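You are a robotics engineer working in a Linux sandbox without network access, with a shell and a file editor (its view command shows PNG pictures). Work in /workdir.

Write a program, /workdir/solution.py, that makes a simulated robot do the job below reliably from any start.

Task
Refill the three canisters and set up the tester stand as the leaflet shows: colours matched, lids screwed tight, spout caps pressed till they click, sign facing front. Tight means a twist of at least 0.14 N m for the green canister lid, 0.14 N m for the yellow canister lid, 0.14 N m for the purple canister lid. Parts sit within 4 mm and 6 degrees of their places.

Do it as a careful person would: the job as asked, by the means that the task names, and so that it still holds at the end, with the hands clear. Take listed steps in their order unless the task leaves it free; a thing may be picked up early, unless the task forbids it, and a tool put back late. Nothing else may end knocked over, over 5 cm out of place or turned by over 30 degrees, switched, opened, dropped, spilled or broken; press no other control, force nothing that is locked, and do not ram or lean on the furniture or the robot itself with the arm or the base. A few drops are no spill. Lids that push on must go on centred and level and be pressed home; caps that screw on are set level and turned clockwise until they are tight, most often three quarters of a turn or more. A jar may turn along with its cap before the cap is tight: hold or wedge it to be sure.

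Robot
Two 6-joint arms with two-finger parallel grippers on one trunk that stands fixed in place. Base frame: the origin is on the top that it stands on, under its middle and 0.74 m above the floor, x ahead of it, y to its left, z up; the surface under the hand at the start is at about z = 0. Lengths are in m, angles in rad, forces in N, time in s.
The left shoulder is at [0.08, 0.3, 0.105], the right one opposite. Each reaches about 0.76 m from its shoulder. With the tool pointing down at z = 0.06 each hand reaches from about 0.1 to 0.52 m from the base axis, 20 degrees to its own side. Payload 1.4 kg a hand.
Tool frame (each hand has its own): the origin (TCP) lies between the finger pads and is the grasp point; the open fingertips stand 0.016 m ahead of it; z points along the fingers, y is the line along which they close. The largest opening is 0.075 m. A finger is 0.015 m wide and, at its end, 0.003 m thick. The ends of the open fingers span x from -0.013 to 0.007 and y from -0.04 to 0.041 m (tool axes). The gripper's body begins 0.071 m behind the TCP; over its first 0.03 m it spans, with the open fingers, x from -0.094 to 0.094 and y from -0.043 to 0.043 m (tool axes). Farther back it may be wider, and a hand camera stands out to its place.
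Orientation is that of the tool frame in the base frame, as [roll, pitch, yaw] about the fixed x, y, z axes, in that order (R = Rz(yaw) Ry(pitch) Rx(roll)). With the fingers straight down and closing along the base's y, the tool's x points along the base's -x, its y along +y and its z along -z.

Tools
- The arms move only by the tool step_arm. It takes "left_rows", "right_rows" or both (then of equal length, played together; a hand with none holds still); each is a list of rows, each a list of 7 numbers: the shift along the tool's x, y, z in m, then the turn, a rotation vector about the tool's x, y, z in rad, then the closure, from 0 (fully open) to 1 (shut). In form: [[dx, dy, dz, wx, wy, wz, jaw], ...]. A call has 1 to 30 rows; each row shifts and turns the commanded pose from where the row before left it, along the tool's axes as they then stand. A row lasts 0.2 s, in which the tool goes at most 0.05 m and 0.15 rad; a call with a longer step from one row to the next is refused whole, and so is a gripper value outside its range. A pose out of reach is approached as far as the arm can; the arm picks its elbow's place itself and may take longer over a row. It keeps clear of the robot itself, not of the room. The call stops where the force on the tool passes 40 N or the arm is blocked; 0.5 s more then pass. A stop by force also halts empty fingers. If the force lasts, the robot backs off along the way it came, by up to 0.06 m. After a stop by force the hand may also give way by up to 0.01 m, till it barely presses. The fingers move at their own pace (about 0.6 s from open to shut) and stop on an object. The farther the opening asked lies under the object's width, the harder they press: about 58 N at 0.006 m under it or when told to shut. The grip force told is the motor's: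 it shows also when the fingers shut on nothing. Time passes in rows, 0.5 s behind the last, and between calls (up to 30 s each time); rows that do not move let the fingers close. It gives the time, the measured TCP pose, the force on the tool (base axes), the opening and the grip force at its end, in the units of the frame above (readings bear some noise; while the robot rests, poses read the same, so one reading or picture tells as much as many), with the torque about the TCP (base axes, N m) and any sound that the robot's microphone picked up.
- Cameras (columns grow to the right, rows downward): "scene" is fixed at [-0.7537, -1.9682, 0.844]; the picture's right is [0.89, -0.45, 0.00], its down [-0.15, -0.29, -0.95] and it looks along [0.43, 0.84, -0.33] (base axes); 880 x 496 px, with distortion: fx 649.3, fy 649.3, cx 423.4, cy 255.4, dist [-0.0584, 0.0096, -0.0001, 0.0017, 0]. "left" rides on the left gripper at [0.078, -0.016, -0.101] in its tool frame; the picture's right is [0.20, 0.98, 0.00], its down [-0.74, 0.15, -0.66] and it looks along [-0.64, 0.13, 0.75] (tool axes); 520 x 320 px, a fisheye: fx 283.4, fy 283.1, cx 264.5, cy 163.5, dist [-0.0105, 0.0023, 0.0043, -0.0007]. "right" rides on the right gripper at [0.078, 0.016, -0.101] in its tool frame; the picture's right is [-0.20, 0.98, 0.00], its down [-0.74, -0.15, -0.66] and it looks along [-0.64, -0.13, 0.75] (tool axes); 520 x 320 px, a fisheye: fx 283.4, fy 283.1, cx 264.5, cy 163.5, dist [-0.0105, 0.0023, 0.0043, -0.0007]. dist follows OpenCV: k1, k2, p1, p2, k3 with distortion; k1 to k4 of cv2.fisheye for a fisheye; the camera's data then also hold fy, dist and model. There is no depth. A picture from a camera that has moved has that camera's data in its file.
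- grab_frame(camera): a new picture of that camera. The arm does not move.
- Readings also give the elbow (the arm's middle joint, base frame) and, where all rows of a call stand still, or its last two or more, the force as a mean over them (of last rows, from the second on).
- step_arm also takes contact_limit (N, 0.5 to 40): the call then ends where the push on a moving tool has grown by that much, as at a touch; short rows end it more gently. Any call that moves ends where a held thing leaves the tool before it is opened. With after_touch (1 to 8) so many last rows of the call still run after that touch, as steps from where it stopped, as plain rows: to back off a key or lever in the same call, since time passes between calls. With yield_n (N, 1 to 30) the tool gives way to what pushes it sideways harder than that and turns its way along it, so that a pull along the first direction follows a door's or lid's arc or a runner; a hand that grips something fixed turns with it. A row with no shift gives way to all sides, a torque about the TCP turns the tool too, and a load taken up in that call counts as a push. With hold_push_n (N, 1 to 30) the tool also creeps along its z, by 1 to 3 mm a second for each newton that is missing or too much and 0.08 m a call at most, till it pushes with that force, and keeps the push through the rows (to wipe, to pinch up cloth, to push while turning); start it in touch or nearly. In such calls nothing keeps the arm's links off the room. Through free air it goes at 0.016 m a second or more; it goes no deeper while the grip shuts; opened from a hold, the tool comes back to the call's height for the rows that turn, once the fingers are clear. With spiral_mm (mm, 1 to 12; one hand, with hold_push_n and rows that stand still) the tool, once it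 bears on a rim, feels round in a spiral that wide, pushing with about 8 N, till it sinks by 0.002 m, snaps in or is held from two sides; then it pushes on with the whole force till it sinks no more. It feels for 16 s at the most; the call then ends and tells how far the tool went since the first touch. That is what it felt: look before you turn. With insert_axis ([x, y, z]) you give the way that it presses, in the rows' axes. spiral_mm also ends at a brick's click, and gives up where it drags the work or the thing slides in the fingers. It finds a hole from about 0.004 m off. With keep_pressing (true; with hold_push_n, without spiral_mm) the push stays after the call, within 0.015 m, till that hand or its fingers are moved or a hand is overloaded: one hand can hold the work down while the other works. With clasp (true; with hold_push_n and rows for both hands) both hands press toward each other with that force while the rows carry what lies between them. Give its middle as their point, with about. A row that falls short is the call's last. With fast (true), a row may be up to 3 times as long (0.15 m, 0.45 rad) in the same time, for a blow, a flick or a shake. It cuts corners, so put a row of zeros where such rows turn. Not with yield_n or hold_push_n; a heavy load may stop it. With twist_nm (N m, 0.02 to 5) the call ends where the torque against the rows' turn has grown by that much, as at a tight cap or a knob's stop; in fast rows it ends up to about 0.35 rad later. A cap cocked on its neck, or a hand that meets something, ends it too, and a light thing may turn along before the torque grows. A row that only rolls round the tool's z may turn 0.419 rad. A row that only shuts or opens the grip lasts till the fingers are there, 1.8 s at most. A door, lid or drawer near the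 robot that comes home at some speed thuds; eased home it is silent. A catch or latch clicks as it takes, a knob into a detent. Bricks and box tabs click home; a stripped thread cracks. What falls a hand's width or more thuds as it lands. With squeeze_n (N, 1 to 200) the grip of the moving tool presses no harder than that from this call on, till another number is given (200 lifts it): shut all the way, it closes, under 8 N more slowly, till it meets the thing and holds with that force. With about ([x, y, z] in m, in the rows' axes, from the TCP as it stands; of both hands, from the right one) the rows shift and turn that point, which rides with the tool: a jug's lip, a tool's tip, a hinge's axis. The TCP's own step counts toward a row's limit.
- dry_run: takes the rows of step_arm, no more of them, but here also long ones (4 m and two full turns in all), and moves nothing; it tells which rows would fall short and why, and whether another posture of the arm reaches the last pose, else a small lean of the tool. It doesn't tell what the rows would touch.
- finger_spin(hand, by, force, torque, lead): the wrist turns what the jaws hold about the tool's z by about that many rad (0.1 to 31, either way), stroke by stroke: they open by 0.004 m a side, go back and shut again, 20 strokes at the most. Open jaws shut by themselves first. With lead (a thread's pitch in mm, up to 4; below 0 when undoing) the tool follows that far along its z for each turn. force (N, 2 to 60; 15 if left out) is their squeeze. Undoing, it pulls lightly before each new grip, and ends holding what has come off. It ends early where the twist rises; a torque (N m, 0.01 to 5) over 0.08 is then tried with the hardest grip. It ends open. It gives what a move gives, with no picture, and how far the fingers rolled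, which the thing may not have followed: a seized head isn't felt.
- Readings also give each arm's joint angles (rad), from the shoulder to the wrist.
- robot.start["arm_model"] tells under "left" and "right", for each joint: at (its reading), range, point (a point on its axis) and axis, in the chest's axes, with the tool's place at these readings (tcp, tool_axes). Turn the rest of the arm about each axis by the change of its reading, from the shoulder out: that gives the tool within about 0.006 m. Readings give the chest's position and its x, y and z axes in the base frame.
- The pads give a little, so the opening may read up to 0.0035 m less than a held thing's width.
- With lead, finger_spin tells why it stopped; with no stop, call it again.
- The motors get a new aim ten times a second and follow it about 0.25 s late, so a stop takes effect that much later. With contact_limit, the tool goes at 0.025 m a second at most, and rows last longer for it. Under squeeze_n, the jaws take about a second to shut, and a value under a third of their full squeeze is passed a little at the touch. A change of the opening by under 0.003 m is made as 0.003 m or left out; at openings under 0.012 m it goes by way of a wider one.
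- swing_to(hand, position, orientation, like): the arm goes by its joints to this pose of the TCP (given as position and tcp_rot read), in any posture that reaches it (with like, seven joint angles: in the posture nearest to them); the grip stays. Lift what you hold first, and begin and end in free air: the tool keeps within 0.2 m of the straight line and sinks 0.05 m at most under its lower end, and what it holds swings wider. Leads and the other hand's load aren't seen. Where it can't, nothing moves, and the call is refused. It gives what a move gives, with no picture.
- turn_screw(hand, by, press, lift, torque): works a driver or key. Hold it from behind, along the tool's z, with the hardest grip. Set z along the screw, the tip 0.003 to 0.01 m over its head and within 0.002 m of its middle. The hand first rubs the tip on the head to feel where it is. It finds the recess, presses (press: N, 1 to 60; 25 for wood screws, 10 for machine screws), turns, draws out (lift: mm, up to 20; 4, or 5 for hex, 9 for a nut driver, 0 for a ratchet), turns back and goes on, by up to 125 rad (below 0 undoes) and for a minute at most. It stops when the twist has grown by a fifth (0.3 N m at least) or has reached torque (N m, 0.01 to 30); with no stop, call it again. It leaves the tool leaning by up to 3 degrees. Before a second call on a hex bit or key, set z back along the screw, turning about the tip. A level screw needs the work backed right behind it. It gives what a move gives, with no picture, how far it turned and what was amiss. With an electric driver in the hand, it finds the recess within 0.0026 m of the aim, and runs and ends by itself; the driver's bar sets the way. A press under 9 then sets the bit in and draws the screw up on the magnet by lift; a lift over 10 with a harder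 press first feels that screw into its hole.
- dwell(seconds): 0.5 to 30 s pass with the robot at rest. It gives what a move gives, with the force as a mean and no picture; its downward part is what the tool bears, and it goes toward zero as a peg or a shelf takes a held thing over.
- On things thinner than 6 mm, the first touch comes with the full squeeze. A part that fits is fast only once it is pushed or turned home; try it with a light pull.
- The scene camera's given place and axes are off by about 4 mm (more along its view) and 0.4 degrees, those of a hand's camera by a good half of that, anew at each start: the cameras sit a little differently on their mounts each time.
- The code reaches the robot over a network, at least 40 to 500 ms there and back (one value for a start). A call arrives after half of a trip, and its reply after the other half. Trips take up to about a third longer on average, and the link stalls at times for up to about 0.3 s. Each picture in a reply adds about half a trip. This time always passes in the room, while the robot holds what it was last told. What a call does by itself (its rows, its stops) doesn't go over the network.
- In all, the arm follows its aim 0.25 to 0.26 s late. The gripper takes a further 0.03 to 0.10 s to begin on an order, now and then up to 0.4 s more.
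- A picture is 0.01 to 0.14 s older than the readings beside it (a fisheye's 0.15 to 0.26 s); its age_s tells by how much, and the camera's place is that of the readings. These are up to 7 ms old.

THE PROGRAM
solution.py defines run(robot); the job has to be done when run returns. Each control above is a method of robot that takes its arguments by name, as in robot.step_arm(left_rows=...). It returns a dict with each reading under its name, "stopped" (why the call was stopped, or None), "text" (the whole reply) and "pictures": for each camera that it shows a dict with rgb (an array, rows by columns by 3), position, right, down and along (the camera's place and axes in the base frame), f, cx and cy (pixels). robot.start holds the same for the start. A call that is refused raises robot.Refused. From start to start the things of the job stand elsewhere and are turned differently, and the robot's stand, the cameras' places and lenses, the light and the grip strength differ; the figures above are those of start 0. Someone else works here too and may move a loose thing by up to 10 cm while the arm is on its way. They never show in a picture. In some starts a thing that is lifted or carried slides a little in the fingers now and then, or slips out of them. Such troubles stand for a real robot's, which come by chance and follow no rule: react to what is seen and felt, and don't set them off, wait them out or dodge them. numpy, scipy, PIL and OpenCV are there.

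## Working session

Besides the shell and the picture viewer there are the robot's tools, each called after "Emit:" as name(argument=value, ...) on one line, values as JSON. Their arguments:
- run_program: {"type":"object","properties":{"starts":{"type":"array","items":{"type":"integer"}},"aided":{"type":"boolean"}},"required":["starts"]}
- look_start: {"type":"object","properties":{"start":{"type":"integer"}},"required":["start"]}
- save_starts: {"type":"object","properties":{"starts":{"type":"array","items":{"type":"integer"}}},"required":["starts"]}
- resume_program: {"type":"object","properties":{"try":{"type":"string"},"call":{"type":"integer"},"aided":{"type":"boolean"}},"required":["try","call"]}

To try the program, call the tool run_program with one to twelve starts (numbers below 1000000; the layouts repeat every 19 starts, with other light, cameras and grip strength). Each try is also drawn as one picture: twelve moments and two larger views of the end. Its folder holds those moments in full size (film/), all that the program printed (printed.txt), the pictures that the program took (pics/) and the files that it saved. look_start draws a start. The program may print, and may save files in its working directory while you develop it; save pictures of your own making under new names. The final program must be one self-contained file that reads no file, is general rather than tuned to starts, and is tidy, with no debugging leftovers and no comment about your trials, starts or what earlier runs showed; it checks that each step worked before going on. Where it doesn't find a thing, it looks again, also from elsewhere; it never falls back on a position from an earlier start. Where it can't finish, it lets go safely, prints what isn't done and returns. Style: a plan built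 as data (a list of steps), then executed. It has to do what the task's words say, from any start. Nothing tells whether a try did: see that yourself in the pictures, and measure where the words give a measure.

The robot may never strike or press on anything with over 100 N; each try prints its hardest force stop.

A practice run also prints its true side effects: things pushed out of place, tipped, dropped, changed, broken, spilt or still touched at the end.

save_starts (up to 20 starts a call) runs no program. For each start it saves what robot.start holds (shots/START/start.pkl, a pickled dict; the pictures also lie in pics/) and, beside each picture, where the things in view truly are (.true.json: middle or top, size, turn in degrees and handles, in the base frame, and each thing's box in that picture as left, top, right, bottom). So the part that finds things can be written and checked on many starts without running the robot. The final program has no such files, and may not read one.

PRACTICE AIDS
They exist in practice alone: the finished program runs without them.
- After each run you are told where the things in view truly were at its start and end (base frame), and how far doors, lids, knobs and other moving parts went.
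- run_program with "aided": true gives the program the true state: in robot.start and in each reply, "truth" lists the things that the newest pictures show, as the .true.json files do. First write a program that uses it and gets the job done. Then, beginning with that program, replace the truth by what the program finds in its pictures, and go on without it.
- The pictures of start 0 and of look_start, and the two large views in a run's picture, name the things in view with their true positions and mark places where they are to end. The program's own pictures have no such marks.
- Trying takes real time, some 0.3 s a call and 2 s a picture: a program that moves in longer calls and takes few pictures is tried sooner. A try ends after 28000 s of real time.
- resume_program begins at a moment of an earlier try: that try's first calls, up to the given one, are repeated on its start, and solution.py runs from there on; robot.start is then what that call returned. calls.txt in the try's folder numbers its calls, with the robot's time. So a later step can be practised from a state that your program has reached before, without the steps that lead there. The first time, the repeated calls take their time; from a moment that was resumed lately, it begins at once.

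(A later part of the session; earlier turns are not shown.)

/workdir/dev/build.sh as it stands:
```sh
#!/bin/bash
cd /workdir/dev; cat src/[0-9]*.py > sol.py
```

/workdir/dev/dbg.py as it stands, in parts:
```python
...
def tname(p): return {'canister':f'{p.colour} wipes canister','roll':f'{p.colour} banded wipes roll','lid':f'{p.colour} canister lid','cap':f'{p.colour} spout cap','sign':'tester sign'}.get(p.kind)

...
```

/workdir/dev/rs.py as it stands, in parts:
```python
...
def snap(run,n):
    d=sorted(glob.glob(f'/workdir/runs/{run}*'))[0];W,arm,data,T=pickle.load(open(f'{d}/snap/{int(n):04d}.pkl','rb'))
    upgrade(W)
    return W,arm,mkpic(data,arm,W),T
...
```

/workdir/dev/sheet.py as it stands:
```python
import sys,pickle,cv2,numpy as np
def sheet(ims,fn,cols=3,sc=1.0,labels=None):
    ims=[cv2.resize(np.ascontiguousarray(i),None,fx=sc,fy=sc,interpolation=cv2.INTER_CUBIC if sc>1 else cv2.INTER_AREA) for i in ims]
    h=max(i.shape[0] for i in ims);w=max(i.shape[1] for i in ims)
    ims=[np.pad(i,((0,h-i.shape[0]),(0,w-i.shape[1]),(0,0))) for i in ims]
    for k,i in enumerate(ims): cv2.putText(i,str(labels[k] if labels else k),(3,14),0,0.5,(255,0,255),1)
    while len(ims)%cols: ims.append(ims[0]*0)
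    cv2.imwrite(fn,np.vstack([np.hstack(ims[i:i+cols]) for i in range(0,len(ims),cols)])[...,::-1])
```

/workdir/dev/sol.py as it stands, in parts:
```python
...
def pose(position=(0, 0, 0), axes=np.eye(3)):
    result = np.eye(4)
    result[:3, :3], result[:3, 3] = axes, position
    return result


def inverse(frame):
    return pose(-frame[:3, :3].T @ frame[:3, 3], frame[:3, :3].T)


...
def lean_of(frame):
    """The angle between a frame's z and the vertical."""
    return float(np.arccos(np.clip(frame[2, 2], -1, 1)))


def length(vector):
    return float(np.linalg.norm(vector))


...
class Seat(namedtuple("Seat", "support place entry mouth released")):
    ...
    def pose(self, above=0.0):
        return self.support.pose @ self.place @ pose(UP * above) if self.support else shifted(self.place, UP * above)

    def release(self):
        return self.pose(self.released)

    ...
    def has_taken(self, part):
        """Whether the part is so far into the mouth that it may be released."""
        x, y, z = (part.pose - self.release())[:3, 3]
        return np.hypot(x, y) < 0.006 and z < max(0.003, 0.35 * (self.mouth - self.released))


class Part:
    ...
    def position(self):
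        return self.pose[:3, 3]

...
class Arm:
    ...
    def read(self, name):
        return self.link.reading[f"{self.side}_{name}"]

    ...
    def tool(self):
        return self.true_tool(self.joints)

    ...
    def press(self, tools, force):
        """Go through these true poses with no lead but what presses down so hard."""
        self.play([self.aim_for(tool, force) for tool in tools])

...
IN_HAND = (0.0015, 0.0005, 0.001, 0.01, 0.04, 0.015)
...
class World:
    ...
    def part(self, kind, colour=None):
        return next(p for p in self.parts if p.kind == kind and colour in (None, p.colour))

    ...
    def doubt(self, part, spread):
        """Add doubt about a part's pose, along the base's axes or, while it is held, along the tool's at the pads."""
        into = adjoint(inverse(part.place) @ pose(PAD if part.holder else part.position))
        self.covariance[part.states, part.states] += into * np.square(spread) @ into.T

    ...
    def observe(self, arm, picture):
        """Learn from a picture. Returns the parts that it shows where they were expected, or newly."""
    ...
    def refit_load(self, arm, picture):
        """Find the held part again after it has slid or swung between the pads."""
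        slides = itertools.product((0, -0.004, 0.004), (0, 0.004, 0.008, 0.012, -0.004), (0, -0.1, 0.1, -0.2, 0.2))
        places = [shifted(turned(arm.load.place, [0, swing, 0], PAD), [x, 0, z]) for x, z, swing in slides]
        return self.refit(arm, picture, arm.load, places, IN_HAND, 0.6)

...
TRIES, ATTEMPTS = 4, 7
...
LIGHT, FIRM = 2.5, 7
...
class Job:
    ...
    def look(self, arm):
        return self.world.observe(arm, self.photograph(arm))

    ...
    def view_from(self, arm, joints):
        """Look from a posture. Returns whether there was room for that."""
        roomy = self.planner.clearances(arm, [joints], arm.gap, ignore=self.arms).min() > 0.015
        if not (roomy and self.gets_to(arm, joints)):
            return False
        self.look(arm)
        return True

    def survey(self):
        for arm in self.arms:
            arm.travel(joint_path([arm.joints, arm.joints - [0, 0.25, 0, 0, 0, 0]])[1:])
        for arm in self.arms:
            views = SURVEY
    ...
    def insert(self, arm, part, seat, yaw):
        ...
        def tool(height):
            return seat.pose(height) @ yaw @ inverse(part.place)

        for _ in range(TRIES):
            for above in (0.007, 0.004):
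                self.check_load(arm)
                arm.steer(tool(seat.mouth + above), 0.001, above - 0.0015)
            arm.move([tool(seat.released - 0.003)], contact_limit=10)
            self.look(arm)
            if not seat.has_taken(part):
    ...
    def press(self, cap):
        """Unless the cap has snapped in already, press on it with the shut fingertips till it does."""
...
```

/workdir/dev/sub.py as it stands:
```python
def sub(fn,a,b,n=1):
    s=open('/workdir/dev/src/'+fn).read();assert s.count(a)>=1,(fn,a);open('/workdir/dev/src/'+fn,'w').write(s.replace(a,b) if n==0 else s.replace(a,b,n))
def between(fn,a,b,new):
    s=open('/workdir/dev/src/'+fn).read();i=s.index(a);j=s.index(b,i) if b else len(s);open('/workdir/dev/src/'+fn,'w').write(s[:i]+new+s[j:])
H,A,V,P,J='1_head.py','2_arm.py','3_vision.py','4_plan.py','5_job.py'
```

```bash
cd /workdir; cat dev/harness.py; cat dev/tr.sh; dev/tr.sh 054_start72 194 214 230 2>/dev/null || (cd dev; ./tr.sh 054_start72 194 214 230)
```

```text
import sys,os,pickle,time,traceback,shutil,glob,inspect
from dbg import *
S.Link.__getstate__=lambda s:{**s.__dict__,'robot':None,'reading':{k:v for k,v in s.reading.items() if k!='pictures'}}
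KLOG=[];N=[0];LOG=[];TRUTH={}
def caller():
    return '/'.join(f.function for f in inspect.stack()[2:9][::-1] if f.filename.endswith('sol.py') and f.function not in('call','play','wrap'))[-22:]
_call=S.Link.call
def call(self,name,**kw):
    N[0]+=1
    r=_call(self,name,**kw)
    if 'truth' in r: TRUTH.clear();TRUTH.update({t['name']:t for t in r['truth']})
    LOG.append((N[0],name,kw,{k:v for k,v in r.items() if k!='pictures'},None))
    if name!='grab_frame':
        for a in JOB[0].arms:
            if kw.get('hand')==a.side or a.side+'_rows' in kw or name=='dwell':
                if not r['stopped']: KLOG.append((N[0],a.side,a.joints,a.solve(a.base_error()@a.aim@S.twist_pose(a.errors[S.TOOL]),-1),a.errors.copy(),a.read('contact_force'),a.read('wrist_torque'),a.chain(a.joints)))
                o={k:(np.round(v,3).tolist() if isinstance(v,list) else v) for k,v in kw.items() if not k.endswith('_rows') and k!='hand'}
                extra=' '.join(l for l in r['text'].split('\n') if not l.startswith(('left_','right_','chest','time','left joints','right joints')))
                print(f"#{N[0]} {caller()} {name if name!='step_arm' else len(kw[a.side+'_rows'])} {o or ''} {a.side[0]} p{np.round(a.tool[:3,3]*1e3,1)} F{np.round(a.read('contact_force'),0)} M{a.read('wrist_torque')} g{a.gap*1e3:.1f}/{a.read('grip_force')} {extra[:260]}".replace('  ',' '))
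    return r
S.Link.call=call
_obs=S.World.observe;FOCUS=[None];JOB=[None]
def observe(self,arm,pic):
    os.makedirs('snap',exist_ok=True);pickle.dump((self,arm,pic.data,dict(TRUTH)),open(f'snap/{N[0]:04d}.pkl','wb'))
    c0=arm.camera;seen=_obs(self,arm,pic);D=S.inverse(c0)@arm.camera
    os.makedirs('ov',exist_ok=True);cv2.imwrite(f'ov/{N[0]:04d}.jpg',draw(self,arm,pic,seen,1.5)[...,::-1])
    f=FOCUS[0];msg=''
    if f is not None and f.place is not None:
        seat=f.seat
        def rel(P):
            R=S.inverse(seat.pose())@P;return f"{np.round(R[:3,3]*1e3,1)} tilt{np.degrees(R[:2,2]).round(1)}"
        if seat.support.place is not None and S.length(seat.pose()[:2,3]-f.position[:2])<.03: msg+=' seat'+rel(f.pose)
        if f.holder: msg+=f" held{np.round(S.apply(f.place,S.UP*S.GRIPS[f.kind].height)*1e3,1)}"
        t=TRUTH.get(tname(f))
        if t: msg+=f" true{t['centre']} tilt{t['tilt']}"
    print(f"#{N[0]} look {arm.side[0]} d{S.length(D[:3,3])*1e3:.1f}/{np.degrees(S.length(S.turn_vector(D[:3,:3]))):.2f} [{' '.join((p.colour or ' ')[0]+p.kind[:3] for p in seen)}]{msg}".replace('  ',' '))
    return seen
S.World.observe=observe
_rf=S.World.refit
def refit(self,arm,pic,part,places,spread,share):
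    a=part.place;r=_rf(self,arm,pic,part,places,spread,share)
    if r and a is not None:
        D=part.place@S.inverse(a);print('   REFIT',part.name,'shift',((S.apply(D,S.PAD)-S.PAD if part.holder else part.place[:3,3]-a[:3,3])*1e3).round(1),'turn',np.degrees(S.turn_vector(D[:3,:3])).round(1))
        os.makedirs('ov',exist_ok=True);cv2.imwrite(f'ov/{N[0]:04d}.jpg',draw(self,arm,pic,[part],1.5)[...,::-1])
    else: print('   REFIT',part.name,r)
    return r
S.World.refit=refit
def save(job):
    pickle.dump((job,N[0]),open(f'ck{N[0]:04d}.pkl','wb'))
def load(robot,fn):
    job,N[0]=pickle.load(open(fn,'rb'));job.link.robot=robot;job.link.snapped=getattr(job.link,'snapped',False);job.upset=getattr(job,'upset',False);job.planner=S.Planner(job.world)
    upgrade(job.world)
    for a in job.arms: a.limits[2,0]=S.LEAST_BEND
    job.link.reading.update({k:v for k,v in robot.start.items() if k!='pictures'});JOB[0]=job;return job
def new(robot):
    JOB[0]=S.Job(robot);shutil.copy('/workdir/dev/sol.py','sol_used.py');return JOB[0]
_T=S.Trouble.__init__
TR=[]
def _ti(self,*a): Exception.__init__(self,*a);print('!! TROUBLE',*a);TR.append(f'{N[0]}:{a[0][-45:]}')
S.Trouble.__init__=_ti
_att=S.Job.attempt
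STOP=[True]
def attempt(self,action,*args):
    save(self);print(f'== {action.__name__} {[a.name for a in args]} after call {N[0]} t={self.link.reading["time"]:.0f}')
    FOCUS[0]=args[0] if args else None
    ok=_att(self,action,*args)
    if not ok and STOP[0]: save(self);raise RuntimeError('step failed')
    return ok
S.Job.attempt=attempt
def step(job,name,*args): job.attempt(getattr(S.Job,name),*([job.world.part(*args)] if args else []))
def rest(job,name,kind,colour):
    job.execute(S.PLAN[[(a.__name__,k,c) for a,k,c in S.PLAN].index((name,kind,colour)):])
def full(robot):
    job=new(robot);job.attempt(S.Job.survey);job.execute(S.PLAN);save(job)
def guard(f):
    def run(robot):
        out=sys.stdout;sys.stdout=open('trace.txt','w',buffering=1)
        try: f(robot);msg='ok'
        except Exception: print(traceback.format_exc()[-700:]);msg=traceback.format_exc()[-80:]
        sys.stdout=out;pickle.dump(LOG,open('log.pkl','wb'));pickle.dump(KLOG,open('klog.pkl','wb'));print(msg,N[0],TR[:6])
    return run
def auto(robot,*runs):
    """load the checkpoint whose time matches the resumed moment"""
    for r in runs:
        for fn in sorted(glob.glob(f'/workdir/runs/{r}/ck*.pkl')):
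            j=pickle.load(open(fn,'rb'))[0]
            if abs(j.link.reading['time']-robot.start['time'])<1.2 and S.length(np.array(j.link.reading['left_position'])-robot.start['left_position'])<.003:
                print('loaded',fn);return load(robot,fn)
    raise RuntimeError('no checkpoint')
#!/bin/bash
# tr.sh RUN from to : compact trace
awk -v a=$2 -v b=$3 '/^#/{n=substr($1,2)+0} n>=a&&n<=b' /workdir/runs/$1/trace.txt | grep -vE "/travel|^Mishap" | sed -E 's/#([0-9]+) [a-z_\/]*\/([a-z_]+\/[a-z_]+) /#\1 \2 /; s/ M\[[^]]*\]//; s/stops so far.*N //; s/head pan[^]]*\]//' | cut -c1-${4:-160}
#194 look l d0.9/0.11 [glid plid] held[-1.7 0.2 6.6] true[0.325, 0.426, 0.049] tilt1
#197 look l d1.5/0.11 [ sta glid ylid plid rsig] seat[ 3.2 2.1 25.2] tilt[-0.4 0.6] held[-1.6 0.2 6.7] true[0.338, 0.077, 0.136] tilt1
#198 steer/move 1 l p[327.7 70.1 132.5] F[-0. 0. 1.] g60.9/16.7 
#199 steer/move 1 l p[326.6 69.6 128.2] F[ 1. -0. 1.] g60.9/16.3 
#200 look l d0.3/0.10 [ sta glid ylid plid rsig] seat[-1.8 -0.3 14. ] tilt[0.4 0.1] held[-1.7 0.2 6.7] true[0.333, 0.074, 0.125] tilt1
#201 steer/move 1 l p[327.4 69.7 127.2] F[0. 0. 1.] g60.9/16.6 
#202 insert/move 1 {'contact_limit': 10} l p[327.4 68.8 119.8] F[ 2. -0. 7.] g60.9/16.7 
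#203 look l d0.7/0.10 [ sta glid ylid plid rsig] seat[-0.7 -1.8 6.1] tilt[-0.4 0.2] held[-1.6 0.2 6.6] true[0.334, 0.073, 0.117] tilt3
#204 insert/press 1 l p[327.4 70.4 115.9] F[ 0. -0. 7.] g61.2/17.7 
#205 look l d1.4/0.23 [ sta ylid plid rsig] seat[-1.3 -1.  2.4] tilt[-0.2 0. ] held[-1.6 0.2 6.6] true[0.334, 0.073, 0.114] tilt9
#206 let_go/set_gap 1 l p[327.1 72.7 102.3] F[2. 0. 2.] g74.8/0.1 
#207 rise/move 2 l p[325.5 75. 138.3] F[ 2. -2. 1.] g74.8/0.0 
#208 look l d1.8/0.26 [ sta ylid plid rsig] seat[-1.3 -1.  2.4] tilt[-0.2 0. ] true[0.339, 0.082, 0.111] tilt22
   REFIT green lid True
#210 look l d1.5/0.73 [ sta ylid plid ycan gcap rsig glid] seat[3. 2.9 1. ] tilt[10.2 18.5] true[0.339, 0.082, 0.111] tilt22
== screw ['green lid'] after call 210 t=308
#212 look l d2.0/0.63 [ sta glid ylid plid ycan] seat[1.9 3.4 1.9] tilt[10.5 18.8] true[0.339, 0.082, 0.111] tilt22
#213 approach/move 2 l p[330.2 72.9 119.2] F[ 4. -2. 2.] g74.8/0.0 
#214 steer/move 1 l p[327.9 75. 116. ] F[ 3. -2. 2.] g74.8/0.0 
```

```bash
cd /workdir; cat dev/dbg.py | head -60; cat dev/rs.py; ls runs | tail -30; du -sh runs; df -h /workdir | tail -1
```

```text
import pickle,cv2,numpy as np,time
import sol as S
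from sheet import sheet
np.set_printoptions(precision=4,suppress=True,linewidth=170)
class FakeRobot:
    class Refused(Exception):pass
    def __init__(s,start):s.start=start
def draw(W,arm,pic,seen,sc=1.5):
    im=pic.data['rgb'].copy();e=cv2.morphologyEx(pic.blocked.astype(np.uint8),cv2.MORPH_GRADIENT,np.ones((2,2)))>0;im[e]=(255,255,0)
    im=cv2.resize(im,None,fx=sc,fy=sc,interpolation=cv2.INTER_CUBIC)
    for p in W.parts:
        if p.place is None or p.holder not in(None,arm):continue
        v=S.inverse(arm.camera)@p.pose;o=pic.outline(p,v,W.in_the_way(arm,p,v))
        if not len(o.pixels):continue
        d,ok=pic.find_edges(o,2)
        for u,k,e in zip(o.pixels,ok,d):cv2.circle(im,tuple(np.round((u+.5)*sc-.5).astype(int).tolist()),1,((0,255,255) if p in seen else (0,0,255)) if k and abs(e)<.8 else (255,0,0),-1)
    return im
def tname(p): return {'canister':f'{p.colour} wipes canister','roll':f'{p.colour} banded wipes roll','lid':f'{p.colour} canister lid','cap':f'{p.colour} spout cap','sign':'tester sign'}.get(p.kind)

def upgrade(W):
    fresh=S.World(W.arms)
    for p,q in zip(W.parts,fresh.parts):
        p.shape=S.SHAPES[p.kind];p.seat=q.seat and q.seat._replace(support=W.parts[fresh.parts.index(q.seat.support)])
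        for k,v in q.__dict__.items():p.__dict__.setdefault(k,v)
        if p.__dict__.pop('handled',False) and p.taken_from is None: p.taken_from=np.eye(4)
"""replay snapshots: rs.py RUN n n n"""
from dbg import *
import sys,glob
def mkpic(data,arm,W): return S.Picture(data,arm,W.arms)
def snap(run,n):
    d=sorted(glob.glob(f'/workdir/runs/{run}*'))[0];W,arm,data,T=pickle.load(open(f'{d}/snap/{int(n):04d}.pkl','rb'))
    upgrade(W)
    return W,arm,mkpic(data,arm,W),T
def verbose():
    tf=S.World.try_fit
    def try_fit(self,arm,pic,part):
        f=tf(self,arm,pic,part)
        if f:print('   ',part.name,part.position.round(3),round(f.share,2),f.count,(f.twist*[1e3,1e3,1e3,57,57,57]).round(1))
        return f
    S.World.try_fit=try_fit
if __name__=='__main__':
    ims=[];verbose()
    for n in sys.argv[2:]:
        W,arm,pic,T=snap(sys.argv[1],n);print(n);seen=W.observe(arm,pic);print([p.name for p in seen]);ims.append(draw(W,arm,pic,seen,1.5 if len(sys.argv)>3 else 3))
    sheet(ims,'../pics/a.png',min(2,len(ims)),1,sys.argv[2:])
047_start41
048_start41
049_start41
050_start41
051_start52
052_start53
053_start55
053_start56
053_start57
053_start58
053_start59
053_start60
053_start61
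053_start62
053_start63
053_start64
053_start65
053_start66
054_start67
054_start68
054_start69
054_start70
054_start71
054_start72
054_start73
054_start74
054_start75
054_start76
054_start77
054_start78
15G	runs
/dev/vda        252G   16G   66G  20% /
```

```bash
cd /workdir/dev; cat > ins_stats.py <<'EOF'
import re,glob,collections,numpy as np
rows=collections.defaultdict(list)
for d in sorted(glob.glob('/workdir/runs/05[34]_*')+glob.glob('/workdir/runs/044_*')):
    L=open(d+'/trace.txt').read().split('\n');kind=None
    for i,l in enumerate(L):
        if l.startswith('=='):
            m=re.search(r"\['(\w+) ?(\w*)'\]",l);kind=m and (m.group(2) or m.group(1));col=m and m.group(1)
        m=re.match(r'#(\d+) \S*insert/(move|press) ',l)
        if m and (m.group(2)=='press' or 'contact_limit' in l):
            n=L[i+1]
            mm=re.search(r'look . d\S+ \[([^\]]*)\] seat\[([^\]]*)\] tilt\[([^\]]*)\].*tilt(\d+)',n)
            if mm:
                seen=(col[0]+kind[:3]) in mm.group(1).split()
                s=np.array(mm.group(2).split(),float);t=np.array(mm.group(3).split(),float)
                rows[kind,m.group(2)].append((d[-11:],m.group(1),seen,s,np.hypot(*t),int(mm.group(4))))
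for k,v in rows.items():
    print(k,len(v),'seen',sum(r[2] for r in v),'est tilt pct',np.percentile([r[4] for r in v],[50,90,100]).round(1),'true',np.percentile([r[5] for r in v],[50,90,100]))
    for r in v:
        if (not r[2] and k[0]!='roll') or r[5]>4 or r[4]>4 or k[1]=='press' and k[0]!='cap': print('    ',r)
EOF
python3 ins_stats.py
```

```text
('canister', 'move') 96 seen 90 est tilt pct [0.3 0.5 1.7] true [0. 1. 1.]
     ('044_start51', '95', False, array([ 0.1, -0.9,  4.7]), np.float64(0.5099019513592785), 0)
     ('053_start58', '76', False, array([ 1.1, -0.6,  0.8]), np.float64(0.2), 0)
     ('053_start58', '99', False, array([ 0.5, -0.5,  5.7]), np.float64(0.5385164807134504), 1)
     ('053_start59', '75', False, array([ 0.4, -0.8,  1.1]), np.float64(0.5099019513592785), 0)
     ('054_start67', '53', False, array([1. , 0.7, 0.7]), np.float64(0.282842712474619), 0)
     ('054_start72', '100', False, array([ 0.7, -0.1,  1.8]), np.float64(0.0), 1)
('roll', 'move') 96 seen 2 est tilt pct [0.3 0.6 0.9] true [0. 1. 2.]
('lid', 'move') 107 seen 104 est tilt pct [0.3 0.9 1.4] true [0.  2.4 7. ]
     ('044_start50', '185', True, array([ 1.9, -2. ,  0.2]), np.float64(0.5), 5)
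     ('044_start50', '346', True, array([ 1.6, -0.6,  5.5]), np.float64(0.5385164807134504), 5)
     ('044_start51', '180', False, array([ 1.6, -2.9,  0.8]), np.float64(1.140175425099138), 7)
     ('053_start55', '179', True, array([ 2.7, -0.8,  5.1]), np.float64(1.1704699910719627), 6)
     ('053_start57', '251', False, array([1.9, 1.2, 0.5]), np.float64(0.41231056256176607), 4)
     ('053_start60', '367', False, array([ 0.9, -0.9,  1.5]), np.float64(0.1), 5)
     ('053_start66', '342', True, array([ 0.6, -2.6,  6. ]), np.float64(0.6708203932499369), 6)
('lid', 'press') 27 seen 24 est tilt pct [0.7 1.8 8.1] true [ 1.   7.8 11. ]
     ('044_start41', '181', True, array([1. , 0. , 8.1]), np.float64(1.2083045973594573), 1)
     ('044_start41', '183', True, array([-2.4,  1.6, 24.2]), np.float64(0.5385164807134504), 0)
     ('044_start41', '192', True, array([-0.6,  0.1,  8.1]), np.float64(1.118033988749895), 1)
     ('044_start41', '194', True, array([-0.3,  1. , 24.2]), np.float64(0.4), 0)
     ('044_start49', '184', True, array([-0.6,  0.4, -0.5]), np.float64(0.41231056256176607), 0)
     ('044_start50', '348', True, array([ 0. ,  0.5, -1.9]), np.float64(0.5099019513592785), 1)
     ('044_start51', '365', True, array([-1.5, -0.2,  7.1]), np.float64(0.9486832980505138), 1)
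     ('044_start51', '367', True, array([ 0.6,  0.9, 19. ]), np.float64(0.565685424949238), 1)
     ('044_start52', '284', True, array([-0.,  2.,  7.]), np.float64(1.140175425099138), 1)
     ('044_start52', '286', True, array([-1.3, -0. , 19.9]), np.float64(2.220360331117452), 3)
     ('053_start55', '181', True, array([ 0.8, -0.3, -1.8]), np.float64(0.223606797749979), 1)
     ('053_start56', '215', True, array([ 0.7, -0.3, -0.1]), np.float64(0.565685424949238), 0)
     ('053_start56', '295', True, array([-0.6, -1.2,  7.6]), np.float64(0.9899494936611665), 1)
     ('053_start56', '297', True, array([-3.7,  2.2, 22.3]), np.float64(1.1), 1)
     ('053_start59', '286', True, array([ 0.5,  0.4, -0.9]), np.float64(0.3605551275463989), 0)
     ('053_start60', '263', True, array([ 0.9, -0.7,  5.9]), np.float64(0.9433981132056605), 3)
     ('053_start60', '265', True, array([-0. ,  0.2, 19.8]), np.float64(0.7211102550927978), 1)
     ('053_start66', '192', True, array([-0. , -1.3,  6.5]), np.float64(0.3605551275463989), 2)
     ('053_start66', '194', True, array([-3.4, -3.2, 21.2]), np.float64(1.4560219778561037), 2)
     ('053_start66', '344', False, array([ 0.9, -2.7,  4. ]), np.float64(0.6082762530298219), 10)
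     ('053_start66', '346', True, array([-4.5, -0.7, 20.5]), np.float64(8.065358020571685), 11)
     ('053_start66', '354', True, array([-0.9, -1. ,  5.8]), np.float64(1.3453624047073711), 3)
     ('053_start66', '356', True, array([-1.1,  0. , 14.9]), np.float64(0.447213595499958), 0)
     ('054_start70', '274', True, array([ 3. , -0.4,  2.7]), np.float64(0.9055385138137417), 1)
     ('054_start72', '204', False, array([-1.3, -1. ,  2.4]), np.float64(0.2), 9)
     ('054_start78', '201', False, array([ 0.8, -1.1,  5.2]), np.float64(0.0), 6)
     ('054_start78', '203', True, array([ 1.5, -0.6, 22.4]), np.float64(5.277309920783504), 7)
('cap', 'move') 98 seen 98 est tilt pct [0.3 0.7 1.7] true [0.  1.3 6. ]
     ('044_start51', '487', True, array([-0.8,  0.1,  2.4]), np.float64(0.6), 5)
     ('053_start63', '504', True, array([-0.1,  0.6,  3.5]), np.float64(0.282842712474619), 5)
     ('054_start67', '471', True, array([ 1. , -2.6,  3.4]), np.float64(0.5), 6)
     ('054_start73', '456', True, array([3.6, 1.1, 4.8]), np.float64(1.7088007490635062), 5)
('canister', 'press') 2 seen 1 est tilt pct [0.4 0.7 0.7] true [0. 0. 0.]
     ('044_start45', '128', False, array([-2.3, -0.7,  1.5]), np.float64(0.7280109889280518), 0)
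     ('054_start69', '94', True, array([-1.2,  1.6,  1.8]), np.float64(0.1), 0)
('cap', 'press') 10 seen 10 est tilt pct [0.5 2.4 8.1] true [ 1.5 10.1 11. ]
     ('053_start56', '529', True, array([-1.9,  0.4,  5.2]), np.float64(0.8602325267042626), 10)
     ('053_start56', '531', True, array([ 1. , -1.4, 21.3]), np.float64(8.13203541556479), 11)
     ('054_start73', '458', True, array([3.3, 1. , 3.5]), np.float64(1.4317821063276353), 9)
```

```bash
cd /workdir/dev; cat > ins2.py <<'EOF'
from rs import *
cases=[('054_start72',205),('053_start66',345),('054_start78',202),('044_start49',185),('044_start50',349),('053_start55',182),('053_start56',216),('053_start59',287),('054_start70',275),('044_start45',129),('054_start69',95),('053_start56',530),('054_start73',459),
('044_start51',181),('053_start57',252),('053_start60',368),('044_start50',186),('044_start51',488),('053_start63',505),('054_start67',472)]
for run,n in cases:
    out=[]
    for mode in (0,1):
        W,arm,pic,T=snap(run,n);p=arm.load
        if mode: W.doubt(p,S.IN_HAND)
        seen=p in W.observe(arm,pic);r=None
        if mode and not seen: r=W.refit_load(arm,pic)
        R=S.inverse(p.seat.pose())@p.pose
        out.append(f'seen {int(seen)} refit {r} {(R[:3,3]*1e3).round(1)} lean {np.degrees(S.lean_of(R)):.1f} taken {int(p.seat.has_taken(p))}')
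    t=T.get(tname(p));print(run,n,p.kind,' | '.join(out),'true',t and (t['centre'],t['tilt']))
EOF
python3 ins2.py
```

```text
054_start72 205 lid seen 0 refit None [-1.3 -1.   2.4] lean 0.2 taken 1 | seen 1 refit None [-0.8 -0.2  3.6] lean 7.3 taken 0 true ([0.334, 0.073, 0.114], 9)
053_start66 345 lid seen 0 refit None [ 0.9 -2.7  4. ] lean 0.6 taken 0 | seen 1 refit None [ 0.4 -1.   4.7] lean 8.1 taken 0 true ([0.335, -0.068, 0.114], 10)
054_start78 202 lid seen 0 refit None [ 0.8 -1.1  5.2] lean 0.0 taken 0 | seen 1 refit None [ 0.8 -1.1  5.7] lean 3.7 taken 0 true ([0.338, -0.076, 0.115], 6)
044_start49 185 lid seen 1 refit None [-0.6  0.4 -0.5] lean 0.4 taken 1 | seen 1 refit None [-0.6  0.4 -0.6] lean 0.9 taken 1 true ([0.335, 0.126, 0.109], 0)
044_start50 349 lid seen 1 refit None [ 0.   0.5 -1.9] lean 0.5 taken 1 | seen 1 refit None [-0.2  0.6 -1.5] lean 0.7 taken 1 true ([0.337, -0.164, 0.109], 1)
053_start55 182 lid seen 1 refit None [ 0.8 -0.3 -1.8] lean 0.2 taken 1 | seen 1 refit None [ 0.5 -0.1 -1.5] lean 0.5 taken 1 true ([0.335, 0.024, 0.109], 1)
053_start56 216 lid seen 1 refit None [ 0.7 -0.3 -0.1] lean 0.6 taken 1 | seen 1 refit None [ 0.7 -0.4 -0. ] lean 0.4 taken 1 true ([0.336, 0.224, 0.109], 0)
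053_start59 287 lid seen 1 refit None [ 0.5  0.4 -0.9] lean 0.4 taken 1 | seen 1 refit None [ 0.5  0.3 -0.5] lean 0.3 taken 1 true ([0.337, -0.17, 0.109], 0)
054_start70 275 lid seen 1 refit None [ 3.  -0.4  2.7] lean 0.9 taken 1 | seen 1 refit None [ 3.  -0.5  2.6] lean 1.1 taken 1 true ([0.336, -0.072, 0.109], 1)
044_start45 129 canister seen 0 refit None [-2.3 -0.7  1.5] lean 0.8 taken 1 | seen 1 refit None [-2.2 -0.4  2.1] lean 0.2 taken 1 true ([0.336, 0.425, 0.056], 0)
054_start69 95 canister seen 1 refit None [-1.2  1.6  1.8] lean 0.1 taken 1 | seen 1 refit None [-1.7  2.3  2.1] lean 0.3 taken 1 true ([0.335, -0.165, 0.056], 0)
053_start56 530 cap seen 1 refit None [-1.9  0.4  5.2] lean 0.9 taken 0 | seen 1 refit None [-1.8  0.3  5.3] lean 1.4 taken 0 true ([0.336, 0.038, 0.12], 10)
054_start73 459 cap seen 1 refit None [3.3 1.  3.5] lean 1.4 taken 1 | seen 1 refit None [3.4 0.9 3.1] lean 2.1 taken 1 true ([0.337, 0.177, 0.12], 9)
044_start51 181 lid seen 0 refit None [ 1.6 -2.9  0.8] lean 1.1 taken 1 | seen 1 refit None [ 1.2 -2.2  2.3] lean 6.2 taken 1 true ([0.335, 0.021, 0.112], 7)
053_start57 252 lid seen 0 refit None [1.9 1.2 0.5] lean 0.4 taken 1 | seen 1 refit None [1.9 1.2 1. ] lean 3.3 taken 1 true ([0.339, -0.071, 0.11], 4)
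053_start60 368 lid seen 0 refit None [ 0.9 -0.9  1.5] lean 0.1 taken 1 | seen 1 refit None [ 0.6 -0.6  1.9] lean 5.3 taken 1 true ([0.336, -0.167, 0.11], 5)
044_start50 186 lid seen 1 refit None [ 1.9 -2.   0.2] lean 0.5 taken 1 | seen 1 refit None [ 1.9 -0.9  0.8] lean 4.5 taken 1 true ([0.335, 0.022, 0.111], 5)
044_start51 488 cap seen 1 refit None [-0.8  0.1  2.4] lean 0.6 taken 1 | seen 1 refit None [-1.   0.2  2.9] lean 3.8 taken 1 true ([0.335, -0.07, 0.119], 5)
053_start63 505 cap seen 1 refit None [-0.1  0.6  3.5] lean 0.2 taken 1 | seen 1 refit None [-0.   0.3  3.7] lean 2.6 taken 1 true ([0.336, -0.014, 0.119], 5)
054_start67 472 cap seen 1 refit None [ 1.  -2.6  3.4] lean 0.5 taken 1 | seen 1 refit None [ 0.9 -2.6  3.3] lean 4.4 taken 1 true ([0.338, -0.264, 0.121], 6)
```

```bash
cd /workdir/dev; cp -r src src_v45; cat > e1.py <<'EOF'
from sub import *
sub(J,'''            return seat.pose(height) @ yaw @ inverse(part.place)

        for _ in range(TRIES):''','''            return seat.pose(height) @ yaw @ inverse(part.place)

        def is_in():
            self.world.doubt(part, IN_HAND)
            self.look(arm)
            return seat.has_taken(part)

        for _ in range(TRIES):''')
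sub(J,'''            self.look(arm)
            if not seat.has_taken(part):
                arm.press([tool(seat.released)], FIRM)
                self.look(arm)
            if seat.has_taken(part):
                return
''','''            if is_in():
                return
            arm.press([tool(seat.released)], FIRM)
            if is_in():
                return
''')
sub(H,'''        """Whether the part is so far into the mouth that it may be released."""
        x, y, z = (part.pose - self.release())[:3, 3]
        return np.hypot(x, y) < 0.006 and z < max(0.003, 0.35 * (self.mouth - self.released))
''','''        """Whether the part is level and so far into the mouth that it may be released."""
        x, y, z = (part.pose - self.release())[:3, 3]
        level = lean_of(inverse(self.pose()) @ part.pose) < 0.2
        return level and np.hypot(x, y) < 0.006 and z < max(0.003, 0.35 * (self.mouth - self.released))
''')
EOF
python3 e1.py; ./build.sh
cat > ins3.py <<'EOF'
from rs import *
import re,collections
st=collections.defaultdict(list)
for d in sorted(glob.glob('/workdir/runs/05[34]_*')):
    L=open(d+'/trace.txt').read().split('\n');run=d.split('/')[-1]
    for l in L:
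        m=re.match(r'#(\d+) \S*insert/move .*contact_limit',l)
        if not m: continue
        n=int(m.group(1))+1;res=[]
        for mode in (0,1):
            W,arm,pic,T=snap(run,n);p=arm.load
            if mode: W.doubt(p,S.IN_HAND)
            seen=p in W.observe(arm,pic)
            if p.seat.support.place is None or S.length(p.seat.pose()[:2,3]-p.position[:2])>.02: break
            R=S.inverse(p.seat.pose())@p.pose
            res.append((seen,(R[:3,3]*1e3).round(1),round(np.degrees(S.lean_of(R)),1),p.seat.has_taken(p)))
        if len(res)<2: continue
        t=T.get(tname(p));st[p.kind].append((res[1][2],res[1][1][2]-res[0][1][2]))
        if res[0][3]!=res[1][3] or res[1][2]>4: print(run,n,p.kind,res,t and (t['centre'],t['tilt']),flush=True)
for k,v in st.items(): print(k,len(v),np.percentile(v,[0,50,90,100],axis=0).T.round(1))
EOF
time python3 ins3.py
```

```text
053_start55 180 lid [(True, array([ 2.7, -0.8,  5.1]), np.float64(1.2), np.False_), (True, array([ 2.1, -0.1,  5.5]), np.float64(4.7), np.False_)] ([0.336, 0.022, 0.114], 6)
053_start60 368 lid [(False, array([ 0.9, -0.9,  1.5]), np.float64(0.1), np.True_), (True, array([ 0.6, -0.6,  1.9]), np.float64(5.3), np.True_)] ([0.336, -0.167, 0.11], 5)
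053_start66 343 lid [(True, array([ 0.6, -2.6,  6. ]), np.float64(0.7), np.False_), (True, array([ 0.3, -1.6,  6.4]), np.float64(4.3), np.False_)] ([0.334, -0.068, 0.115], 6)
053_start66 513 cap [(True, array([0.5, 0.7, 3.9]), np.float64(0.3), np.True_), (True, array([0.4, 0.8, 4. ]), np.float64(0.3), np.False_)] ([0.336, -0.065, 0.122], 1)
054_start67 472 cap [(True, array([ 1. , -2.6,  3.4]), np.float64(0.5), np.True_), (True, array([ 0.9, -2.6,  3.3]), np.float64(4.4), np.True_)] ([0.338, -0.264, 0.121], 6)
054_start77 134 roll [(False, array([-1.3,  1.1, 33.2]), np.float64(0.1), np.True_), (True, array([-4.1, -8.4, 31.5]), np.float64(6.2), np.False_)] ([0.337, -0.169, 0.094], 1)
canister 72 [[ 0.   0.5  1.4  2.1]
 [-3.1  0.1  0.6  1.4]]
roll 72 [[ 0.   0.3  1.5  6.2]
 [-1.8  0.   0.   0.2]]
lid 79 [[ 0.1  0.3  2.2  5.3]
 [-0.3  0.1  0.3  0.6]]
cap 74 [[ 0.1  0.7  2.6  4.4]
 [-1.2  0.   0.5  0.9]]
real	1m20.205s
user	1m20.389s
sys	0m0.728s
```

```bash
cd /workdir/dev; cp src_v45/5_job.py src/5_job.py; cat > e2.py <<'EOF'
from sub import *
sub(J,'''                arm.press([tool(seat.released)], FIRM)
                self.look(arm)
            if seat.has_taken(part):''','''                arm.press([tool(seat.released)], FIRM)
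                self.world.doubt(part, IN_HAND)
                self.look(arm)
            if seat.has_taken(part):''')
EOF
python3 e2.py; ./build.sh; cat tplan.py; for r in ../runs/053_* ../runs/054_* ../runs/044_*; do echo $r $(grep -c TROUBLE $r/trace.txt) $(grep TROUBLE $r/trace.txt | cut -c12-70 | sort | uniq -c | tr '\n' ';'); done
```

```text
from dbg import *
import lay,sys
SY={1:-.17,2:-.17,10:-.17,0:-.07,3:-.07,12:-.07,13:-.07,17:-.07,15:-.02,6:.08,16:.08,18:.13,7:.33}
def make(s):
    st=pickle.load(open(f'../shots/{s}/start.pkl','rb'));J=S.Job(FakeRobot(st));W=J.world;T=lay.truth(s);sy=SY.get(s,.03)
    W.stand.place=S.pose([.336,sy,0]);G=S.GRID
    lf=T.get('tester stand leaflet',{'centre':[.59,sy]})['centre']
    W.votes[:]=1;W.votes[(G[...,1]>sy+.6)|((G[...,0]>lf[0]-.097)&(abs(G[...,1]-lf[1])<.21))]=-1
    for p in W.parts[1:]:
        t=T.get(tname(p))
        if t is None:t={'centre':[.19,sy,0],'yaw':-90} if p.kind=='sign' else {'centre':[.16,sy-.42,0]}
        p.place=S.pose([*t['centre'][:2],.005 if p.kind=='sign' else 0],S.turn(S.UP*np.radians(t['yaw']+90)) if p.kind=='sign' else np.eye(3))
    W.block.place=S.shifted(W.sign.place,-S.UP*.005)
    return J
def setq(J,a,q): J.link.reading[a.side+'_joint angles']=list(np.insert(q,2,0))
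def hl(t): return '%4d/%3d'%(np.degrees(np.arctan2(t[0,1],t[1,1])*-1),np.degrees(np.arcsin(-t[2,0])))
if __name__=='__main__':
  for s in map(int,sys.argv[1:]):
    J=make(s);W=J.world;P=J.planner;print('layout',s);t0=time.time()
    for kind in('canister','roll','lid','cap','sign'):
      out=[]
      for c in (S.COLOURS if kind!='sign' else [None]):
        p=W.part(kind,c)
        try:
          while p.support is None:
            for a in J.arms:setq(J,a,S.TUCKED+[-.1,0,0,0,0,0])
            r,seat=P.first_leg(p);a=r.arm;held=S.inverse(r.tool)@p.pose
            l=P.to_leave(a,p,held,seat);q=a.solve(S.shifted(r.tool,S.UP*r.hover));n1=len(P.route(a,q));setq(J,a,q)
            p.place,p.holder,a.load=held,a,p
            q=a.solve(S.shifted(l.tool,S.UP*l.hover));n2=len(P.route(a,q))
            p.place,p.holder,a.load,p.support=seat.pose(),None,None,seat.support
            out.append(f"{a.side[0]} {hl(r.tool)}>{hl(l.tool)[:4]} c{r.cost:.1f} {n1}/{n2}"+(' RELAY' if not seat.support else ''))
        except S.Trouble as e:
          out.append('FAIL '+str(e));seat=p.seat;p.place,p.holder,a.load,p.support=seat.pose(),None,None,seat.support
      print('  ',kind[:4],' | '.join(out))
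    print('   t',round(time.time()-t0,1))
../runs/053_start55 2 2 the right arm was stopped at the end of its reach;
../runs/053_start56 2 2 the purple lid is not where it was;
../runs/053_start57 0
../runs/053_start58 1 1 no clear route for the right arm;
../runs/053_start59 0
../runs/053_start60 1 1 the purple canister is not where it was;
../runs/053_start61 0
../runs/053_start62 0
../runs/053_start63 2 2 the green lid is not where it was;
../runs/053_start64 0
../runs/053_start65 0
../runs/053_start66 0
../runs/054_start67 0
../runs/054_start68 0
../runs/054_start69 0
../runs/054_start70 0
../runs/054_start71 0
../runs/054_start72 4 2 the green cap is not where it was; 1 the green lid is hard to turn but not down; 1 the green lid is not where it was;
../runs/054_start73 0
../runs/054_start74 2 1 the right arm was stopped at the end of its reach; 1 the yellow canister is not where it was;
../runs/054_start75 0
../runs/054_start76 1 1 the green roll is not where it was;
../runs/054_start77 13 10 no clear route for the right arm; 1 the right arm was stopped at the end of its reach; 1 the right arm was stopped in row 2 (right hand): the held t; 1 the sign has slipped;
../runs/054_start78 0
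../runs/044_start41 1 1 the sign does not go into its slot;
../runs/044_start45 0
../runs/044_start49 1 1 the purple cap is not where it was;
../runs/044_start50 1 1 the purple cap is not where it was;
../runs/044_start51 0
../runs/044_start52 1 1 the green canister is not where it was;
../runs/044_start53 0
../runs/044_start54 0
```

```bash
cd /workdir/dev; grep -n -B3 -A3 TROUBLE ../runs/054_start77/trace.txt | cut -c1-260 | head -90; echo; ./tr.sh 054_start72 214 275 170
```

```text
152-#144 ke/approach/steer/move 1 r p[ 456.2 -195.8  79.2] F[-3. -1. -1.] M[0.01, -0.05, 0.01] g72.2/0.1 
153-#145 lace/take/grip/set_gap 1 {'squeeze_n': 14} r p[ 456.6 -195.6  79.4] F[-0. 2. -0.] M[0.01, -0.03, -0.02] g42.9/17.3 
154-#146 t/place/take/rise/move 2 r p[ 457.8 -194.3 136.5] F[-0. 0. -0.] M[0.03, 0.02, 0.02] g23.4/0.0 stopped in row 2 (right hand): the held thing left the tool; the commanded pose is now the measured one
155:!! TROUBLE the right arm was stopped in row 2 (right hand): the held thing left the tool; the commanded pose is now the measured one
156-Mishap: the right arm was stopped in row 2 (right hand): the held thing left the tool; the commanded pose is now the measured one
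157-#147 xecute/attempt/recover dwell {'seconds': 0.5} l p[323.4 328.5 409.1] F[0. 0. 0.] M[0.01, 0.01, 0.02] g66.8/0.1 
158-#147 xecute/attempt/recover dwell {'seconds': 0.5} r p[ 458. -195.2 136.5] F[-0. 0. -0.] M[-0.01, -0.03, -0.02] g2.9/0.1 
--
211-#199 lace/take/grip/set_gap 1 {'squeeze_n': 20} r p[106.1 90.4 17.7] F[0. 3. 4.] M[-0.11, -0.04, 0.04] g61.1/18.0 
212-#200 t/place/take/rise/move 2 r p[105.7 86.  50.3] F[ 0. -0. -2.] M[0.09, 0.02, 0.02] g61.1/16.6 
213-#201 look r d0.5/0.20 [ sta glid gcap rsig] held[-2.9 -0.2 7.5] true[0.101, 0.085, 0.043] tilt1
214:!! TROUBLE no clear route for the right arm
215:!! TROUBLE no clear route for the right arm
216:!! TROUBLE no clear route for the right arm
217:!! TROUBLE no clear route for the right arm
218:!! TROUBLE no clear route for the right arm
219:!! TROUBLE no clear route for the right arm
220:!! TROUBLE no clear route for the right arm
221:!! TROUBLE no clear route for the right arm
222:!! TROUBLE no clear route for the right arm
223:!! TROUBLE no clear route for the right arm
224-#202 down/gets_to/go/travel 9 r p[123. 160.9 46.6] F[-1. -2. 0.] M[-0.01, -0.02, 0.05] g61.1/16.8 
225-#203 look r d0.3/0.16 [glid plid] held[-3. -0.2 7.6] true[0.118, 0.157, 0.039] tilt1
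226-#204 down/insert/steer/move 1 r p[128. 159.2 41.7] F[-3. -7. -0.] M[-0.02, -0.08, -0.03] g61.1/17.5 
--
240-#218 ke/approach/steer/move 1 r p[130.8 154.6 19.5] F[1. 2. 1.] M[-0.02, 0.02, -0.02] g74.9/0.0 
241-#219 look r d1.0/0.23 [glid plid] true[0.123, 0.156, 0.012] tilt0
242-#220 ke/approach/steer/move 1 r p[131.9 155.1 20.4] F[1. 1. 2.] M[-0.03, 0.03, -0.01] g74.9/0.0 right hand out of reach, approached as far as the arm can: row 1 (row 1: the arm would meet the robot's body; short by 0.004 m and 0.017 rad)
243:!! TROUBLE the right arm was stopped at the end of its reach
244-Mishap: the right arm was stopped at the end of its reach
245-#221 xecute/attempt/recover dwell {'seconds': 0.5} l p[321.2 326.5 404.7] F[-1. -2. -1.] M[-0.01, 0.07, 0.05] g74.8/0.0 
246-#221 xecute/attempt/recover dwell {'seconds': 0.5} r p[131.9 155.1 20.4] F[1. 3. 2.] M[-0.01, 0.04, -0.02] g74.9/0.0 
--
603-#566 look r d0.5/0.19 [ sta glid rsig] true[0.194, -0.14, 0.028] tilt0
604-#567 lace/take/grip/set_gap 1 {'squeeze_n': 40} r p[ 199.9 -139.7  53.8] F[-1. -2. 1.] M[0.01, 0.01, 0.0] g2.1/37.2 
605-#568 t/place/take/rise/move 1 r p[ 198.8 -142.1  83.5] F[-1. -1. -1.] M[0.03, -0.01, 0.0] g2.5/0.4 
606:!! TROUBLE the sign has slipped
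607-Mishap: the sign has slipped
608-#569 xecute/attempt/recover dwell {'seconds': 0.5} l p[321.3 326.7 408.7] F[-0. -0. 1.] M[0.01, 0.0, 0.02] g74.8/0.0 
609-#569 xecute/attempt/recover dwell {'seconds': 0.5} r p[ 198.8 -142.2  84.6] F[-1. -0. -1.] M[0.05, 0.0, -0.07] g2.1/32.1 

#214 steer/move 1 l p[327.9 75. 116. ] F[ 3. -2. 2.] g74.8/0.0 
#215 look l d0.3/0.12 [ sta glid ylid ycan] seat[1.8 3.4 2.2] tilt[10.5 18.8] true[0.339, 0.082, 0.111] tilt22
#216 screw/press 7 l p[330.4 72.3 114.9] F[ 0. -0. 0.] g74.8/0.0 
#217 look l d1.3/0.18 [ sta glid ylid plid rsig] seat[1.8 3.3 2.2] tilt[10.5 18.8] true[0.339, 0.082, 0.111] tilt22
#218 steer/move 1 l p[330.6 73.6 115.2] F[ 0. -1. -0.] g74.8/0.1 
#219 steer/move 1 l p[329.9 73.2 116.6] F[ 2. -1. 0.] g74.8/0.2 
#220 grip/set_gap 1 {'squeeze_n': 58} l p[329.4 72.6 117.6] F[ 1. -0. -0.] g60.5/56.4 
#221 screw/press 1 l p[329.8 73.3 115.6] F[-1. 1. 8.] g60.5/57.1 
#222 screw/press 3 l p[330.3 72.6 115.3] F[ 0. -0. 9.] g60.5/57.2 
#223 screw/press 4 l p[329.2 71.7 115.6] F[-2. 1. 9.] g60.5/57.3 
#224 screw/press 4 l p[328.8 72. 115.5] F[ 0. -1. 8.] g60.5/57.3 
#225 screw/press 4 l p[327.6 72. 115.8] F[-2. 1. 7.] g60.5/57.0 
#226 screw/press 4 l p[327.4 73. 115.9] F[ 0. -0. 10.] g60.5/57.4 
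#227 screw/press 4 l p[327.7 74.7 115.5] F[ 1. -2. 10.] g60.5/57.3 
#228 screw/press 4 l p[327.4 75.8 115. ] F[-2. -1. 9.] g60.5/56.7 
#229 screw/press 4 l p[328.  76. 115.7] F[ 0. -2. 10.] g60.5/57.4 
#230 screw/press 1 l p[328.3 75.8 116.9] F[ 1. -3. 4.] g60.5/56.1 
#231 screw/set_gap 1 l p[329.3 75.3 116.9] F[1. 0. 2.] g74.5/0.1 
#232 look l d1.3/0.22 [ sta ylid ycan pcan ycap pcap rsig] seat[1.7 3.4 2.3] tilt[10.5 18.8] true[0.329, 0.073, 0.112] tilt21
#233 screw/press 30 l p[328.8 71.6 117.1] F[ 2. -1. 1.] g74.5/0.2 
#234 screw/press 1 l p[330.2 72. 117. ] F[ 0. -1. 0.] g74.5/0.1 
#235 look l d0.7/0.12 [ sta ylid plid rsig] seat[1.7 3.4 2.3] tilt[10.5 18.8] true[0.331, 0.074, 0.111] tilt19
#236 grip/set_gap 1 {'squeeze_n': 58} l p[329.  72.6 115.6] F[-0. 1. 1.] g60.2/56.8 
#237 screw/press 2 l p[329.3 78.2 101.6] F[-3. -0. 26.] g60.2/56.8 
#238 screw/press 3 l p[330.5 78.4 99.9] F[-1. -2. 26.] g60.2/56.7 
#239 screw/press 4 l p[332.2 75.7 99.9] F[-2. -1. 25.] g60.2/56.3 
#240 screw/press 4 l p[332.4 73.7 99.8] F[-2. -0. 23.] g60.2/56.5 
#241 screw/press 4 l p[331.4 70.8 100.3] F[-0. -0. 23.] g60.2/56.7 
#242 screw/press 4 l p[330.  70.7 99.2] F[-1. -0. 24.] g60.2/56.5 
#243 screw/press 4 l p[327.7 70.9 98.7] F[-1. 0. 26.] g60.2/56.4 
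#244 screw/press 4 l p[326.5 73.6 97.5] F[ 0. 1. 24.] g59.8/55.7 
#245 screw/press 4 l p[326.1 74.9 97.4] F[ 2. -1. 26.] g59.8/56.3 
#246 screw/press 2 l p[328.  74.2 106.4] F[-2. 1. 1.] g59.8/55.3 
#247 screw/set_gap 1 l p[330.5 76.2 109.2] F[ 1. 0. -1.] g75.1/0.1 
#248 look l d0.6/0.24 [ sta ylid ycan pcan ycap pcap rsig] seat[1.7 3.4 2.3] tilt[10.5 18.8] true[0.337, 0.076, 0.106] tilt0
#249 screw/press 30 l p[329.  71.9 112. ] F[-1. -0. -1.] g75.1/0.1 
#250 screw/press 1 l p[330.3 72.1 112. ] F[ 2. -2. 0.] g75.1/0.1 
#251 look l d0.8/0.22 [ sta ylid plid rsig] seat[1.7 3.4 2.3] tilt[10.5 18.8] true[0.337, 0.076, 0.106] tilt0
#252 steer/move 1 l p[327.1 74. 114.2] F[-1. 0. -2.] g75.1/0.0 
#253 steer/move 1 l p[327.  73.3 116.6] F[-2. 1. -1.] g75.1/0.2 
#254 grip/set_gap 1 {'squeeze_n': 58} l p[328.2 73.4 117.6] F[1. 0. 1.] g59.8/56.8 
#255 screw/press 2 l p[327.2 74.3 107.9] F[-0. 0. 30.] g59.8/56.2 
#256 screw/press 3 l p[327.5 74.5 107.8] F[ 0. -2. 32.] g59.8/56.2 
#257 screw/press 4 l p[327.1 74.5 107.2] F[-2. -0. 30.] g59.8/56.2 
#258 screw/press 4 l p[326.7 75.3 107. ] F[-2. -0. 28.] g59.8/57.1 
#259 screw/press 4 l p[327.2 75.4 106.7] F[-1. -1. 29.] g59.8/57.0 
#260 screw/press 4 l p[327.5 75.3 106.6] F[ 0. -1. 32.] g59.8/56.3 
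#261 screw/press 4 l p[327.9 75.8 105.9] F[-1. -1. 30.] g59.8/56.0 
#262 screw/press 4 l p[328.1 75.4 105.9] F[-1. 0. 30.] g59.8/56.2 
#263 screw/press 4 l p[328.5 75. 105.3] F[-2. 2. 28.] g59.8/56.8 
#264 screw/press 2 l p[330.1 75.3 113.9] F[-3. 1. -1.] g59.8/56.2 
#265 screw/set_gap 1 l p[330.4 75.4 113.9] F[0. 0. 0.] g74.8/0.1 
#266 look l d1.0/0.25 [ sta ylid ycan pcan ycap pcap rsig] seat[1.6 3.4 2.3] tilt[10.5 18.9] true[0.336, 0.076, 0.104] tilt0
#267 screw/press 30 l p[329.7 72.5 113.7] F[ 2. -1. 0.] g74.8/0.1 
#268 screw/press 1 l p[330.2 73.2 113.8] F[ 2. -2. 1.] g74.8/0.0 
#269 look l d0.3/0.13 [ sta ylid plid rsig] seat[1.6 3.4 2.3] tilt[10.5 18.9] true[0.336, 0.076, 0.104] tilt0
#270 steer/move 1 l p[326.7 74. 114.1] F[-2. 2. -2.] g74.8/0.1 
#271 steer/move 1 l p[329.4 72.8 116.6] F[ 0. -1. -1.] g74.8/0.0 
#272 grip/set_gap 1 {'squeeze_n': 58} l p[329.1 73.1 116.6] F[-1. 0. 0.] g60.2/56.8 
#273 screw/press 2 l p[328.5 74.4 107.5] F[-1. 1. 29.] g60.2/56.9 
#274 screw/press 3 l p[327.9 74.1 107.5] F[-1. 0. 30.] g60.2/56.8 
#275 screw/press 4 l p[327.3 74.1 107.7] F[-0. -1. 30.] g60.2/57.4 
```

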